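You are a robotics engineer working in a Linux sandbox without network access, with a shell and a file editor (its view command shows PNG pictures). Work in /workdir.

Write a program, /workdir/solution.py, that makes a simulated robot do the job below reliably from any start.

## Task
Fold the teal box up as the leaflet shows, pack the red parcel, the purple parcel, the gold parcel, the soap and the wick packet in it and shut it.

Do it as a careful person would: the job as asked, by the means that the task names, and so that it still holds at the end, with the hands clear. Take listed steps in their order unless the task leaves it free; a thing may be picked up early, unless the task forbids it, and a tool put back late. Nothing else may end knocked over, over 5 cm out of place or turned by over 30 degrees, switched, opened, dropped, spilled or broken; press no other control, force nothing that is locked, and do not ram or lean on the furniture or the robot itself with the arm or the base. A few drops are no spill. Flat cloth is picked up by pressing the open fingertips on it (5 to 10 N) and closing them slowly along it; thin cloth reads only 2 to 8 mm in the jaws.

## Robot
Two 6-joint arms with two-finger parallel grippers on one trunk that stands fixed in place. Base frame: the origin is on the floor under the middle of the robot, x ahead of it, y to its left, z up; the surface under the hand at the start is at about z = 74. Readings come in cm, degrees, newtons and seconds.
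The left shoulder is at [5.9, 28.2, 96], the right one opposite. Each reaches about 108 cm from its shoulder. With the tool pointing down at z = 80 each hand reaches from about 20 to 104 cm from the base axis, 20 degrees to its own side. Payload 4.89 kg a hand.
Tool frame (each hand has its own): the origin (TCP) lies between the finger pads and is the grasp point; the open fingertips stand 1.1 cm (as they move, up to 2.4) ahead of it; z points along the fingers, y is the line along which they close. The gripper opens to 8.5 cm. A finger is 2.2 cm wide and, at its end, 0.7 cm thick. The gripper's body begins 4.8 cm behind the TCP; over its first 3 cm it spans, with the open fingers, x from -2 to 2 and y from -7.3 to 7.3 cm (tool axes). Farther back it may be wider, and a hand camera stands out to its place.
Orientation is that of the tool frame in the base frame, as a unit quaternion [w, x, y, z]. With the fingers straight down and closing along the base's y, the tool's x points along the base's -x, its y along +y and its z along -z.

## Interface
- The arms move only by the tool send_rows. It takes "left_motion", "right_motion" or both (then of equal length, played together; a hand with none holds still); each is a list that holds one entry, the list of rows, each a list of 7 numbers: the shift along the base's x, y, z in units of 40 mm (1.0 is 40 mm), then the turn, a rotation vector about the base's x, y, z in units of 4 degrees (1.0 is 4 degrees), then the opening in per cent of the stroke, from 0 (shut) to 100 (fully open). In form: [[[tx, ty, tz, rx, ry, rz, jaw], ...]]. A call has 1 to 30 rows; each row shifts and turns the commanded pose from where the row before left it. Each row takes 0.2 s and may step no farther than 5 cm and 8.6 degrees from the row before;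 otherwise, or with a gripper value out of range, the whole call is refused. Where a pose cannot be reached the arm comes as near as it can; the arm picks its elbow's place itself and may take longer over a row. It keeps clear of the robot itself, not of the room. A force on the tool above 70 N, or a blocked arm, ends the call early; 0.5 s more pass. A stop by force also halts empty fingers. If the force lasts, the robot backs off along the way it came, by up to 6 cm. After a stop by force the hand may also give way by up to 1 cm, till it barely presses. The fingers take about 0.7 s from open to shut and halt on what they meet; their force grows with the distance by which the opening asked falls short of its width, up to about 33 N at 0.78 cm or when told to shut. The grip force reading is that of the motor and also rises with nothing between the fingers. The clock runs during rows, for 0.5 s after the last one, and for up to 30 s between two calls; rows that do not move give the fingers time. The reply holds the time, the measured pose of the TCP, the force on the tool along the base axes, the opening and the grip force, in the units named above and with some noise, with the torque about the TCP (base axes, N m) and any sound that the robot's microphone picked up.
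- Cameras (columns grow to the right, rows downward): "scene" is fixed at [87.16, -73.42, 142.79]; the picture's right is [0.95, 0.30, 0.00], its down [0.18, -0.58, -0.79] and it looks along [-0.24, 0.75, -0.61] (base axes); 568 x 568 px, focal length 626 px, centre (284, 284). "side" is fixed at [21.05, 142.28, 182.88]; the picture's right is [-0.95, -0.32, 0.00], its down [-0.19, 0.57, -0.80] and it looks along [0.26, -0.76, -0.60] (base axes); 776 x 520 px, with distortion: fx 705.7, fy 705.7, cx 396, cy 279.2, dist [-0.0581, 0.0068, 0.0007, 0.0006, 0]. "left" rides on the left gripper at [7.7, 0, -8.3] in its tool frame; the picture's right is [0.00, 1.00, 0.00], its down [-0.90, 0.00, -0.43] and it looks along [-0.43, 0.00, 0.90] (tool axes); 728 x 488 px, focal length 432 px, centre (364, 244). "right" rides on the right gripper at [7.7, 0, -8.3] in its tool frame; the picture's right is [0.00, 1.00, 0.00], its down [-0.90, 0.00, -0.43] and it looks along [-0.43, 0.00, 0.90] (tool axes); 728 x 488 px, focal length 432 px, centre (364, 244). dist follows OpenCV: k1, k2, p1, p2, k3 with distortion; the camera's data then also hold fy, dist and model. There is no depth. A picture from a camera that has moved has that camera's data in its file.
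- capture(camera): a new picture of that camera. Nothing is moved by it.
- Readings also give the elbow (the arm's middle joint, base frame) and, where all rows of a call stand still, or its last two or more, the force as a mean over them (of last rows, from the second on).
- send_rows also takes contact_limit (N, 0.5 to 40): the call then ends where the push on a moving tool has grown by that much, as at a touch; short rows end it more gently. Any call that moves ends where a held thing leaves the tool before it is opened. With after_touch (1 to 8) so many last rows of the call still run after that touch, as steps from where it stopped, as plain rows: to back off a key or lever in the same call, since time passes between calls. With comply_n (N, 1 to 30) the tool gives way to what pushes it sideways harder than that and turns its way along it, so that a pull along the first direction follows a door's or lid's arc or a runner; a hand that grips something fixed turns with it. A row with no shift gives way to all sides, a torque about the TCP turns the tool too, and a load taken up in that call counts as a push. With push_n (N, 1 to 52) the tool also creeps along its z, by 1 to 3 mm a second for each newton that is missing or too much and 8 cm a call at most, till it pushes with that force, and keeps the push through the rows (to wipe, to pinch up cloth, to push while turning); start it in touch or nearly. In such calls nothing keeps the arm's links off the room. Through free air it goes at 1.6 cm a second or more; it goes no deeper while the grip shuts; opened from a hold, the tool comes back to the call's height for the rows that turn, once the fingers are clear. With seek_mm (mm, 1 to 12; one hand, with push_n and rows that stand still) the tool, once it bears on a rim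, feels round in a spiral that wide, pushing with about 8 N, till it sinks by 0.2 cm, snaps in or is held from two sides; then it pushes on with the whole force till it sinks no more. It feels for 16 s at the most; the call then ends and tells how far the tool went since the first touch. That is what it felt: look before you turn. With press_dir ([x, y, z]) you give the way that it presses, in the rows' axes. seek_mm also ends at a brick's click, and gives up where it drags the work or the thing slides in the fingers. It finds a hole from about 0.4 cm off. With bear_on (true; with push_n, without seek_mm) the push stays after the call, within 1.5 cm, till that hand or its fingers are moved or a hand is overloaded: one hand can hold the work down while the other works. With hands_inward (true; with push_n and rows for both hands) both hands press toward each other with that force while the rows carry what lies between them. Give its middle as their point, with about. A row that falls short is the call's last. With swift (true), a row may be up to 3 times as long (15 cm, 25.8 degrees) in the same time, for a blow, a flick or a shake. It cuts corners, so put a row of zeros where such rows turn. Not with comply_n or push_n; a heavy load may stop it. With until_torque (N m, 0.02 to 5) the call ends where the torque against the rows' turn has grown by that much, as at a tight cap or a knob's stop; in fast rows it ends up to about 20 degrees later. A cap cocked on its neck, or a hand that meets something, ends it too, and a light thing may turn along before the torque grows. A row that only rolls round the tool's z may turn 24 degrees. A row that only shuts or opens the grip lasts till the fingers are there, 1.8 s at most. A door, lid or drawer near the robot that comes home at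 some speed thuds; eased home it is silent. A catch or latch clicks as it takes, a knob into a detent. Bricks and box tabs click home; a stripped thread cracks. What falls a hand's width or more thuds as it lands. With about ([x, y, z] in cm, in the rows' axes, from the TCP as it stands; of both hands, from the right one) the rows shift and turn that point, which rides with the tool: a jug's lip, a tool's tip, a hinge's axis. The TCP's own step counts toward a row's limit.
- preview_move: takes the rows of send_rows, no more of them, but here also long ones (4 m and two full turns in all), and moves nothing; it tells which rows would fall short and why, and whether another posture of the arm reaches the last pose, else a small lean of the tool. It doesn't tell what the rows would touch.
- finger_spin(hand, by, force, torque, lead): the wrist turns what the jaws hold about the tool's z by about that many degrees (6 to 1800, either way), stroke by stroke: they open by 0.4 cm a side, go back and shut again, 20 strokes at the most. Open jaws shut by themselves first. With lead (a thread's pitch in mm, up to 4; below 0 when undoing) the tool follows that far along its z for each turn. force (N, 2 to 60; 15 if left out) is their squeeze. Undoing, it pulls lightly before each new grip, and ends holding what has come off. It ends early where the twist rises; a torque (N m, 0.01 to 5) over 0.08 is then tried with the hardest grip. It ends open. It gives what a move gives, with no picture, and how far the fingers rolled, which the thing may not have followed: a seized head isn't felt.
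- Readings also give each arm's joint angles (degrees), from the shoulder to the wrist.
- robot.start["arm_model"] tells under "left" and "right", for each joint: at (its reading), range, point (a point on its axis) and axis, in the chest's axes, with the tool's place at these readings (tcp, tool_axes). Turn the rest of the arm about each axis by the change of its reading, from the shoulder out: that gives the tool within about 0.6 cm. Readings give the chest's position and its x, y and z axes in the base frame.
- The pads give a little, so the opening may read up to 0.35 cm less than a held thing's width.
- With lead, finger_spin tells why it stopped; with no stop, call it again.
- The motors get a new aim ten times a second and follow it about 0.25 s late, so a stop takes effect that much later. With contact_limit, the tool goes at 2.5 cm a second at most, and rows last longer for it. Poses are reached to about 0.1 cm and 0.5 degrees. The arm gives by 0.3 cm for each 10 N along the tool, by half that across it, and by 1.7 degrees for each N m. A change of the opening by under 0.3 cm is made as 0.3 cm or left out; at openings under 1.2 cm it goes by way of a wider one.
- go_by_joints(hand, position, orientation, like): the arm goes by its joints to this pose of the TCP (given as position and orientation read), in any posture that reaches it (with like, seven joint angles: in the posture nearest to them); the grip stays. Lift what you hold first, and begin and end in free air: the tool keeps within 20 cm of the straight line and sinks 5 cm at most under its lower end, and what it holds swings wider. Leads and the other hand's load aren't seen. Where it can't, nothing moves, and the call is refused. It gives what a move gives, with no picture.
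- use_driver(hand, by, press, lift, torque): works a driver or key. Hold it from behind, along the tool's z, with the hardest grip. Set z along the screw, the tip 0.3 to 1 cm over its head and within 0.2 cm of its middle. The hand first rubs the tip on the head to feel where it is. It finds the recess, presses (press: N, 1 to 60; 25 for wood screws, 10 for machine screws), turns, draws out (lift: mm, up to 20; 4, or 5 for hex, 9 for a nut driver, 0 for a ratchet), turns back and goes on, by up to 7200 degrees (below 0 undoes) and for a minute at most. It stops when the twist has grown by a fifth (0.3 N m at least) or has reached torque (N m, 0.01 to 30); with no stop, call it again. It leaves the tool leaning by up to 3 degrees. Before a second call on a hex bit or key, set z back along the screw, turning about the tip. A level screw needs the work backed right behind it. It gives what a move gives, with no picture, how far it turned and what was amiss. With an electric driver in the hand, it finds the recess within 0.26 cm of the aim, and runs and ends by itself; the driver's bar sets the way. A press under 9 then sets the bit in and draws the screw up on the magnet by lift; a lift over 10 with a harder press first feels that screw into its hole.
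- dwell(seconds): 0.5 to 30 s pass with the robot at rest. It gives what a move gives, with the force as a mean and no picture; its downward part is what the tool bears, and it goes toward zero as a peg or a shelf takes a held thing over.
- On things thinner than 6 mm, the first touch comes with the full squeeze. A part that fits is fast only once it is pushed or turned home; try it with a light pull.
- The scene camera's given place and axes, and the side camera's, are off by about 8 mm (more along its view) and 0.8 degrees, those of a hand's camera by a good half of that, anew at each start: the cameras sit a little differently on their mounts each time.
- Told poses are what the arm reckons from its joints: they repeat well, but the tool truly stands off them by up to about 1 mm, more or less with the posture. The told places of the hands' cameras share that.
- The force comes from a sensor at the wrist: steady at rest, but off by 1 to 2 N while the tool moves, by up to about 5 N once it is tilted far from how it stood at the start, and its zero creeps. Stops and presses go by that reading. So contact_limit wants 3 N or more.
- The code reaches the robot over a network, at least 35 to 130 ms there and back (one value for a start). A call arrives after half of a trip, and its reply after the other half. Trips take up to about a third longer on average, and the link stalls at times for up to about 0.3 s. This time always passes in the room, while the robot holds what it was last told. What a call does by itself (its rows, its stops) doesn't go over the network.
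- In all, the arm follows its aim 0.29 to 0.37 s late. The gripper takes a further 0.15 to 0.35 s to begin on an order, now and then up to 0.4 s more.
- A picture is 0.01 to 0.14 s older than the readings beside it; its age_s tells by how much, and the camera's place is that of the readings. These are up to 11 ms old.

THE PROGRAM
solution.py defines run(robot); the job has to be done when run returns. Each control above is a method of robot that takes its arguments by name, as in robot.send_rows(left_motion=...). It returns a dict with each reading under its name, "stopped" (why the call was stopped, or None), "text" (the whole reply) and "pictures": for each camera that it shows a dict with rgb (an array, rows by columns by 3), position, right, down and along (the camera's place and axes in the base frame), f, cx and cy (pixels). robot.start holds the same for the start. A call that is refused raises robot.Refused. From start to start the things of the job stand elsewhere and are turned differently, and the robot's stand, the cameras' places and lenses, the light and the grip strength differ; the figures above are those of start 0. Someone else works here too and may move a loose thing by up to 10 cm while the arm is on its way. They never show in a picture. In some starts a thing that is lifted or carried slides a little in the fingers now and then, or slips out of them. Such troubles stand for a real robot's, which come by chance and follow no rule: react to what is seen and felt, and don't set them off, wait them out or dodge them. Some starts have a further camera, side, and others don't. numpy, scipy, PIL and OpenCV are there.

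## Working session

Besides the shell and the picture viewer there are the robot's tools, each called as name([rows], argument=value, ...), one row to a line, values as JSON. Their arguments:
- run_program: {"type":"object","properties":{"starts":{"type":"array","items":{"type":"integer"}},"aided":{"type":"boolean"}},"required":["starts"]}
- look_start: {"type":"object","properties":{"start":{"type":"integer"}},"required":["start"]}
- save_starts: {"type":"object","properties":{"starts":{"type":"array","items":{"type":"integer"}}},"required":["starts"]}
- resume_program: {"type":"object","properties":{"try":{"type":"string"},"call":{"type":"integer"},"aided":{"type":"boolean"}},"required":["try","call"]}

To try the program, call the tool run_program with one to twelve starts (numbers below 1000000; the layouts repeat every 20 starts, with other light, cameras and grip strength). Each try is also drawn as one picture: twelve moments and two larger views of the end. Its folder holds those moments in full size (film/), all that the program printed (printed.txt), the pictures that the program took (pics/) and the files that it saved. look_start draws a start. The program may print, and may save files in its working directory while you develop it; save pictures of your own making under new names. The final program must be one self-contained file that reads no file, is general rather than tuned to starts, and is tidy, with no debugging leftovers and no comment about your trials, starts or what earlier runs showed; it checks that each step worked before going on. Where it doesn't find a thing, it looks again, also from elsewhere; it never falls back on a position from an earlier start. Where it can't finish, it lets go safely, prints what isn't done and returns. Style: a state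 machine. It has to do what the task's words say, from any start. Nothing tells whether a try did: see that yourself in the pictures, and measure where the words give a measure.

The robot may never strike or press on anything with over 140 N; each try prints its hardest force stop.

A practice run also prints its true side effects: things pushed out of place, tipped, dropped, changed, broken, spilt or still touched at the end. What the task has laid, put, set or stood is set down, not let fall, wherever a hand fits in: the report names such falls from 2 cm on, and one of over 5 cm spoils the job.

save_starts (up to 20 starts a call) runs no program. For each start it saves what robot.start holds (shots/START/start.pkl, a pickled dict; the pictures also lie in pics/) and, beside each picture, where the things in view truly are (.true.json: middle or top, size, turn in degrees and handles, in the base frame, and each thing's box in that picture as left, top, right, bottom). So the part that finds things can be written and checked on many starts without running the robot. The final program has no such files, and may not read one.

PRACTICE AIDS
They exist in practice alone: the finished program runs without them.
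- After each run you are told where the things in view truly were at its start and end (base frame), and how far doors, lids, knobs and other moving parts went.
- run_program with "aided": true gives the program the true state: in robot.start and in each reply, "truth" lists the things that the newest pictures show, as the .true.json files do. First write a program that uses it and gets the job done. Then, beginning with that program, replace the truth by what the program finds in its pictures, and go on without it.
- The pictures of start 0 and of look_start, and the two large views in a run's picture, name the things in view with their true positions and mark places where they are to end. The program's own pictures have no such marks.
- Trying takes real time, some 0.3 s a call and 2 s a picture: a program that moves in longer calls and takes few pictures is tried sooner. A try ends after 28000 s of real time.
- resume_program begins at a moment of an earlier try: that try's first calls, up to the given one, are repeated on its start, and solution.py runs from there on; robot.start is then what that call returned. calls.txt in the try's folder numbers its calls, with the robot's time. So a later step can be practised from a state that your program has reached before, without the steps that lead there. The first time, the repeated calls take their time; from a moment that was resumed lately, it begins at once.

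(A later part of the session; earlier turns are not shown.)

```bash
cd /workdir && cat src/c_vision.py src/d_items.py src/e_room.py; cat snap.sh fakeall.sh
```

```text
# ----------------------------------------------------------------------- seeing

def is_teal(rgb):
    red, green, blue = cv2.split(rgb)
    return (red < 0.7 * green) & (blue > 0.8 * green) & (blue < 1.22 * green) & (green - red > 12)


def warm_tones(rgb):
    """Yellow to white pixels, how pale each is, and how pale the wood is."""
    red, green, blue = cv2.split(rgb)
    warm = (green > 0.5 * red) & (green < 1.05 * red) & (blue < 0.95 * green) & (red > 35)
    paleness = blue / (red + 1)
    return warm, paleness, np.median(paleness[warm]) if warm.any() else 0.7


def is_wood(rgb):
    """Warm pixels of the usual paleness, or paler where the picture is burnt out, and lighter than the grippers."""
    warm, paleness, wood = warm_tones(rgb)
    red = rgb[..., 0]
    palest = wood + (1 - wood) * np.where(red > 248, 0.75, 0.5)
    light = red > 0.36 * np.percentile(red[warm], 80) if warm.any() else False
    return warm & light & (paleness > 0.65 * wood) & (paleness < palest)


class Picture:
    """A picture and its camera; `mount` is the shift and turn by which the camera's told place is off."""

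    def __init__(self, data, mount):
        self.rgb = cv2.GaussianBlur(np.asarray(data['rgb'], np.float32), (0, 0), 0.8)
        self.position = np.array(data['position'], float)
        self.axes = np.array([data['right'], data['down'], data['along']], float)
        self.focal, self.centre, self.mount = data['f'], vec(data['cx'], data['cy']) - 0.5, mount
        self.size = self.rgb.shape[:2]
        self.teal, self.wood = is_teal(self.rgb), is_wood(self.rgb)
        self.votes = np.where(self.teal, 1, np.where(self.wood, -1, -0.2)).astype(np.float32)

    def pose(self):
        turn = Rotation.from_rotvec(self.mount[3:], degrees=True).as_matrix()
        return self.position + self.mount[:3] @ self.axes, turn.T @ self.axes

    def project(self, points):
        position, axes = self.pose()
        local = (points - position) @ axes.T
        return self.centre + self.focal * local[..., :2] / np.maximum(local[..., 2:], 1)

    def on_level(self, pixels, height):
        """Where the rays through the pixels reach that height."""
        position, axes = self.pose()
        flat = (np.asarray(pixels, float) - self.centre) / self.focal
        rays = flat @ axes[:2] + axes[2]
        return position + rays * (height - position[2]) / np.minimum(rays[..., 2:], -0.05)

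    def shows(self, pixels, margin):
        return np.all((pixels >= margin) & (pixels < vec(*self.size[::-1]) - margin), axis=-1)


def opened(mask, size):
    """The mask without its specks and threads."""
    return cv2.morphologyEx(np.uint8(mask), cv2.MORPH_OPEN, np.ones((size, size), np.uint8))


def sample(image, pixels):
    """The image's values at a table of pixels; zero outside it."""
    pixels = np.asarray(pixels, np.float32)
    return cv2.remap(np.asarray(image, np.float32), pixels[..., 0], pixels[..., 1], cv2.INTER_LINEAR)


def rim_points(spacing=0.5):
    """Pairs of points, low and high, along the rims of all panels: panel, place, and the way the rim runs."""
    points = []
    for name, panel in PANELS.items():
        for start, end in zip(panel.outline, np.roll(panel.outline, -1, axis=0)):
            count = int(np.linalg.norm(end - start) / spacing)
            points += [(name, [*(start + (end - start) * (k + 0.5) / count), height], [*unit(end - start), 0])
                       for k in range(count) for height in (0, CARD)]
    return map(np.array, zip(*points))


def is_cut(name, place):
    """Whether a rim point lies on a cut edge, which is brown, rather than on a crease."""
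    return all(cv2.pointPolygonTest(np.float32(panel.outline), tuple(place[:2]), True) < -0.02
               for other, panel in PANELS.items() if other != name)


def face_points(spacing=2.3):
    """Points spread evenly over all panels: panel and place."""
    points = [(name, (u, v, CARD)) for name, panel in PANELS.items()
              for u in np.arange(-7, 8) * spacing for v in np.arange(-20, 39, spacing)
              if cv2.pointPolygonTest(np.float32(panel.outline), (u, v), False) > 0]
    return map(np.array, zip(*points))


RIM_PANELS, RIM_PLACES, RIM_WAYS = rim_points()
RIM_CUT = np.array(list(map(is_cut, RIM_PANELS, RIM_PLACES)))
RIM_TWINS = np.arange(len(RIM_PANELS)) ^ 1
FACE_PANELS, FACE_PLACES = face_points()


class Box:
    """Where the box stands and how far its panels are folded."""

    def __init__(self, x, y):
        self.values = {'x': x, 'y': y, 'yaw': 0.0, **dict.fromkeys(PANELS, 0.0)}

    def frame(self):
        return Frame((self.values['x'], self.values['y'], TABLE), self.values['yaw'])

    def folded(self, names, points):
        """Box-frame places of points that are given on the flat blank."""
        folded = np.zeros_like(points)
        for name, (turn, shift) in panel_poses(self.values).items():
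            folded[names == name] = points[names == name] @ turn.T + shift
        return folded

    def surface(self):
        """Box-frame points all over the box."""
        return np.vstack([self.folded(RIM_PANELS, RIM_PLACES)[::6], self.folded(FACE_PANELS, FACE_PLACES)])

    def corners(self, heights=(0, CARD / 2, CARD)):
        """Base-frame corners of every panel, layer by layer."""
        frame, poses = self.frame(), panel_poses(self.values)
        return [frame.to_base(np.insert(panel.outline, 2, height, axis=1) @ poses[name][0].T + poses[name][1])
                for name, panel in PANELS.items() for height in heights]

    def silhouette(self, picture):
        mask = np.zeros(picture.size, np.uint8)
        for corners in self.corners():
            cv2.fillPoly(mask, [np.int32(np.round(picture.project(corners) * 8))], 1, shift=3)
        return cv2.morphologyEx(mask, cv2.MORPH_CLOSE, np.ones((3, 3), np.uint8))

    def search(self, pictures, span, swing):
        """Shift and turn the box, by up to span and swing, to where it covers the most teal."""
        faces = self.folded(FACE_PANELS, FACE_PLACES)
        for span, step, swing, turn in ((span, 2, swing, 6), (3, 0.6, 6, 1.5)):
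            steps = np.arange(-span, span + 0.1, step)
            origins = self.frame().origin + np.array([(x, y, 0) for x in steps for y in steps])
            options = []
            for yaw in self.values['yaw'] + np.arange(-swing, swing + 0.1, turn):
                points = origins[:, None] + faces @ rot(Z, yaw).T
                scores = sum(sample(picture.votes, picture.project(points)).sum(axis=1) for picture in pictures)
                options.append((scores.max(), *origins[scores.argmax()][:2], yaw))
            self.values.update(zip(('x', 'y', 'yaw'), max(options)[1:]))

    def scan(self, pictures, name):
        """Set one fold to the angle at which the box covers the most teal; if in doubt, leave it."""
        def score(angle):
            self.values[name] = angle
            cover = sum(np.sum(self.silhouette(picture) * picture.votes) for picture in pictures)
            return cover - 6 * abs(angle - expected)

        expected = self.values[name]
        self.values[name] = max([expected, *range(0, 121, 5)], key=score)

    def ear_angle(self, picture, name):
        """How far an ear is turned in, from the line that its cut edge draws across the teal; 0 if there is none."""
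        start, end = PANELS[name].outline[1:3]
        edge = np.insert(np.linspace(start, end, 16)[4:], 2, CARD / 2, axis=1)

        def contrast(angle):
            turn, shift = panel_poses({**self.values, name: angle})[name]
            lines = (edge + Z * vec(-0.4, 0, 0.4)[:, None, None]) @ turn.T + shift
            before, on, after = sample(picture.teal, picture.project(self.frame().to_base(lines))).mean(axis=1)
            return min(before, after) - on

        angles = np.arange(50, 126)
        contrasts = np.array(list(map(contrast, angles)))
        return angles[contrasts > 0.8 * contrasts.max()].mean() if contrasts.max() > 0.35 else 0

    def outline_matches(self, picture, reach):
        """Rim points on the silhouette, their normals, the teal edges along these, and how many are in view."""
        frame = self.frame()
        places = frame.to_base(self.folded(RIM_PANELS, RIM_PLACES))
        pixels = picture.project(places)
        ways = picture.project(frame.to_base(self.folded(RIM_PANELS, RIM_PLACES + 0.1 * RIM_WAYS))) - pixels
        normals = ways[:, ::-1] * (1, -1) / (np.linalg.norm(ways, axis=1, keepdims=True) + 1e-9)

        def along(image, offsets):
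            return sample(image, pixels[:, None] + normals[:, None] * offsets[..., None])

        silhouette = self.silhouette(picture)
        normals *= np.where(np.diff(along(silhouette, vec(-3, 3))) > 0, -1, 1)
        cover = along(silhouette, vec(-6, -3, 2.5, 5, 8))
        outermost = np.sum((pixels - pixels[RIM_TWINS]) * normals, axis=1) >= 0
        averted = np.sum((places - places[RIM_TWINS]) * (picture.position - places), axis=1) < 0
        teal_rim = np.where(RIM_CUT & averted, RIM_TWINS, RIM_TWINS ^ 1)
        pixels = pixels[teal_rim]
        hidden = along(picture.teal | picture.wood, vec(-6, -4)).max(axis=1) < 0.5
        in_view = (np.all(cover[:, :2] > 0.9, axis=1) & np.all(cover[:, 2:] < 0.1, axis=1)
                   & outermost & ~hidden & picture.shows(pixels, 8))

        offsets = np.arange(-reach - 4, reach + 5.0)
        runs = np.lib.stride_tricks.sliding_window_view(along(picture.teal, offsets) > 0.5, 8, axis=1)
        ends = np.where(runs[..., :4].all(axis=2) & ~runs[..., 4:].any(axis=2), offsets[3:-4] + 0.5, np.inf)
        nearest = ends[np.arange(len(ends)), np.abs(ends).argmin(axis=1)]
        found = in_view & np.isfinite(nearest)
        nearest = np.where(found, nearest, 0)

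        colours = along(picture.rgb, nearest[:, None] + np.arange(-4, 5.0))
        contrast = colours[:, :1] - colours[:, -1:]
        inside = np.sum((colours - colours[:, -1:]) * contrast, axis=2) / (np.sum(contrast ** 2, axis=2) + 1e-6)
        edges = pixels + normals * (nearest + np.clip(inside, 0, 1).sum(axis=1) - 4.5)[:, None]
        return teal_rim[found], normals[found], edges[found], in_view.sum()

    def fit(self, pictures, folds=(), mounts=()):
        """Move box, folds and mounts till the outline lies on the teal edges; give the share of it that does."""
        def misses(state):
            self.values.update(zip(names, state))
            for mount, part in zip(mounts, state[len(names):].reshape(-1, 6)):
                mount[:] = part
            places = self.frame().to_base(self.folded(RIM_PANELS, RIM_PLACES))
            return np.concatenate([np.sum((picture.project(places[found]) - edges) * normals, axis=1)
                                   for picture, (found, normals, edges, _) in zip(pictures, matches)])

        folds = [name for name in PANELS if name in folds or abs(self.values[name]) > 5]
        names = ['x', 'y', 'yaw', *folds]
        state = np.concatenate([[self.values[name] for name in names], *mounts])
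        expected = np.concatenate([state[:len(names)], np.zeros(6 * len(mounts))])
        stiffness = 1 / vec(0.6, 0.6, 1.5, *[5] * len(folds), *[0.5] * 6 * len(mounts)) ** 2
        for reach in (24, 14, 8, 5, 4):
            matches = [self.outline_matches(picture, reach) for picture in pictures]
            for _ in range(3):
                miss = misses(state)
                slopes = np.array([misses(state + nudge) - miss for nudge in 0.01 * np.eye(len(state))]) / 0.01
                weighted = slopes * 0.2 / (1 + (4 * miss / reach) ** 2) ** 2
                state = state - np.linalg.solve(weighted @ slopes.T + np.diag(stiffness),
                                                weighted @ miss + stiffness * (state - expected))
            miss = misses(state)
        return np.sum(np.abs(miss) < 2.5) / max(60, sum(match[3] for match in matches))


# -------------------------------------------------------------------- the items

def is_red(rgb):
    red, green, blue = cv2.split(rgb)
    return (red - green > 0.25 * red + 12) & (np.abs(blue - green - 3) < 0.33 * (red - green))


def is_purple(rgb):
    red, green, blue = cv2.split(rgb)
    return (red - green > 0.12 * red + 8) & (blue - green > 0.6 * (red - green))


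def is_yellow(rgb):
    warm, paleness, wood = warm_tones(rgb)
    return warm & (paleness < 0.58 * wood)


def is_label(rgb):
    """Thin red strokes, faint on a white ground or strong on a shaded one, that are no part of a red patch."""
    ground = cv2.morphologyEx(rgb, cv2.MORPH_CLOSE, np.ones((11, 11), np.uint8)) + 1
    red, green, blue = cv2.split(1 - rgb / ground)
    paleness = ground.min(axis=2) / ground.max(axis=2)
    reddish = (red > 0.3 * green) & (green - red > 0.025) & (np.abs(blue - green) < 0.03 + 0.2 * green)
    faint = reddish & (green > 0.08) & (paleness > 0.82) & (ground[..., 1] > 70)
    strong = is_red(rgb) & (green > 0.25) & (paleness > 0.55)
    patches = cv2.dilate(opened(is_red(rgb), 11), np.ones((61, 61), np.uint8)) > 0
    return (faint | strong) & ~patches


class Item:
    """A thing to pack.

    `grip` is the opening that holds it without crushing it.  `shown` is the block that its colour
    fills: length, width, and depth from its top.
    """

    def __init__(self, name, size, colour, slot, grip, by_ends=False, shown=None):
        self.name, self.size, self.colour, self.shown = name, size, colour, shown or size
        self.slot, self.grip, self.by_ends = vec(*slot, CARD), grip, by_ends
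        self.place, self.yaw, self.laid = None, 0, False

    def sightings(self, picture, level=0):
        """Blobs of the item's colour as (misfit, place, yaw), if it stands that far above the table."""
        top, (camera, _) = TABLE + level + self.size[2], picture.pose()
        bearings = np.array([cos_sin(angle) for angle in range(0, 360, 10)])
        rounding = 0.4
        corners = np.array([(x, y) for x in (-1, 1) for y in (-1, 1)]) * (vec(*self.shown[:2]) / 2 - rounding)
        shrink = (camera[2] - top) / (camera[2] - top + self.shown[2])

        def misses(pose, extent):
            x, y, yaw, swell = pose
            upper = (x, y) + corners @ rot(Z, yaw)[:2, :2].T
            lower = camera[:2] + (upper - camera[:2]) * shrink
            return (np.vstack([upper, lower]) @ bearings.T).max(axis=0) + rounding + swell - extent

        gap = int(0.8 * picture.focal / (camera[2] - top)) | 1
        mask = cv2.morphologyEx(np.uint8(self.colour(picture.rgb)), cv2.MORPH_CLOSE,
                                cv2.getStructuringElement(cv2.MORPH_ELLIPSE, (gap, gap)))
        found = []
        for contour in cv2.findContours(mask, cv2.RETR_EXTERNAL, cv2.CHAIN_APPROX_SIMPLE)[0]:
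            hull = np.float32(picture.on_level(cv2.convexHull(contour)[:, 0], top)[:, :2])
            middle, sides, angle = cv2.minAreaRect(hull)
            if 0.35 < sides[0] * sides[1] / (self.shown[0] * self.shown[1]) < 2.5:
                extent = (hull @ bearings.T).max(axis=0)
                best = min((least_squares(misses, vec(*middle, angle + turn, 0), args=(extent,), loss='soft_l1',
                                          f_scale=0.1) for turn in (0, 90)), key=lambda fit: fit.cost)
                x, y, yaw, swell = best.x
                found.append((np.abs(best.fun).mean() + 0.3 * max(0, abs(swell) - 0.2), vec(x, y, TABLE + level), yaw))
        return found

    def footprint(self):
        return Frame(self.place, self.yaw).to_base(
            np.array([(-1, -1, 0), (1, -1, 0), (1, 1, 0), (-1, 1, 0)]) * self.size / 2)


def packing_list():
    parcel, packet = (9.8, 4.8, 3.4), (6.5, 4.0, 3.0)
    return [Item('red parcel', parcel, is_red, (7, -2.15), 4.6),
            Item('purple parcel', parcel, is_purple, (0, -2.15), 4.6),
            Item('gold parcel', parcel, is_yellow, (-7, -2.15), 4.6),
            Item('soap', packet, is_yellow, (4.5, 5.85), 6.2, by_ends=True),
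            Item('wick packet', packet, is_label, (-4.5, 5.85), 6.2, by_ends=True, shown=(6.15, 3.65, 0))]


# ------------------------------------------------------------ room on the table

class Room:
    """A plan of the table: where it is, and what stands on it besides the things of the job."""

    CORNER, CELL, SHAPE = vec(10, -110), 0.5, (440, 260)

    def __init__(self, pictures, box, items):
        rows, columns = np.indices(self.SHAPE)
        points = np.dstack([*(self.CORNER[:, None, None] + self.CELL * np.array([columns, rows])),
                            np.full(self.SHAPE, TABLE)])
        wood = np.any([sample(picture.wood, picture.project(points)) > 0.9 for picture in pictures], axis=0)
        own = self.drawn(box.corners() + [item.footprint() for item in items])
        free = wood | (self.distances(own) < 1.6)
        _, parts = cv2.connectedComponents(opened(free, 7))
        column, row = np.int32(self.cells(box.frame().origin))
        bare = opened(wood & (parts == parts[row, column]), 3)
        table = cv2.fillConvexPoly(np.zeros(self.SHAPE, np.uint8), cv2.convexHull(cv2.findNonZero(bare)), 1)
        self.inland = self.distances(table == 0)
        beyond = points[..., 0] > box.values['x'] + 10
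        self.fixtures = opened(((self.inland > 4) | beyond) & ~free, 3) > 0

    def cells(self, points):
        return (points[..., :2] - self.CORNER) / self.CELL

    def drawn(self, outlines):
        mask = np.zeros(self.SHAPE, np.uint8)
        for outline in outlines:
            cv2.fillPoly(mask, [np.int32(np.round(self.cells(outline)))], 1)
        return mask > 0

    def distances(self, mask):
        return cv2.distanceTransform(np.uint8(~mask), cv2.DIST_L2, 5) * self.CELL

    def best_shift(self, box, items, stages, least_gain):
        """The shift of the box (base frame) that best gives the stages, the first above all, their reach and room."""
        frame, steps = box.frame(), np.arange(-12, 12.1, 1)
        shifts = np.array([(x, y, 0) for x in steps for y in steps])
        clearance = self.distances(self.fixtures | self.drawn([item.footprint() for item in items]))

        def least(plan, points, share=1.0):
            return sample(plan, self.cells(frame.to_base(points) + share * shifts[:, None])).min(axis=1)

        cost = 0.1 * np.linalg.norm(shifts, axis=1) + least_gain * shifts.any(axis=1)
        for share in (0.25, 0.5, 0.75, 1.0):
            cost += 2 * np.maximum(0, 1.5 - least(clearance, box.surface(), share))
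        for stage, weight in zip(stages, (1, 0.3)):
            for hand, spot, turn in stage['reach']:
                pose = hand, frame.to_base(spot) + shifts, frame.axes @ turn
                cost += weight * (np.maximum(0, overreach(*pose)) + 0.5 * np.maximum(0, cramp(*pose) + 3))
            for lines, plan in ((stage['room'], clearance), (stage['late room'], self.distances(self.fixtures))):
                for start, end in lines:
                    cost += weight * 0.7 * np.maximum(0, 3 - least(plan, np.linspace((*start, 0), (*end, 0), 12)))
            cost += weight * np.maximum(0, 4 - least(self.inland, np.array([(*spot, 0) for spot in stage['support']])))
        return shifts[cost.argmin()]
#!/bin/bash
# snap.sh RUN CALL [python opts...]
f=runs/$1/snap_$2.txt; shift; shift
echo "SNAP='$(cat $f)'" > tmp/opts.py
for o in "$@"; do echo "$o" >> tmp/opts.py; done
./build.sh dev
cd /workdir; (python3 fake.py 0 1 2 3 4 5 6 7 8 9 > tmp/f1.txt 2>&1 & python3 fake.py 10 11 12 13 14 15 16 17 18 19 > tmp/f2.txt 2>&1; wait); cat tmp/f1.txt tmp/f2.txt
```

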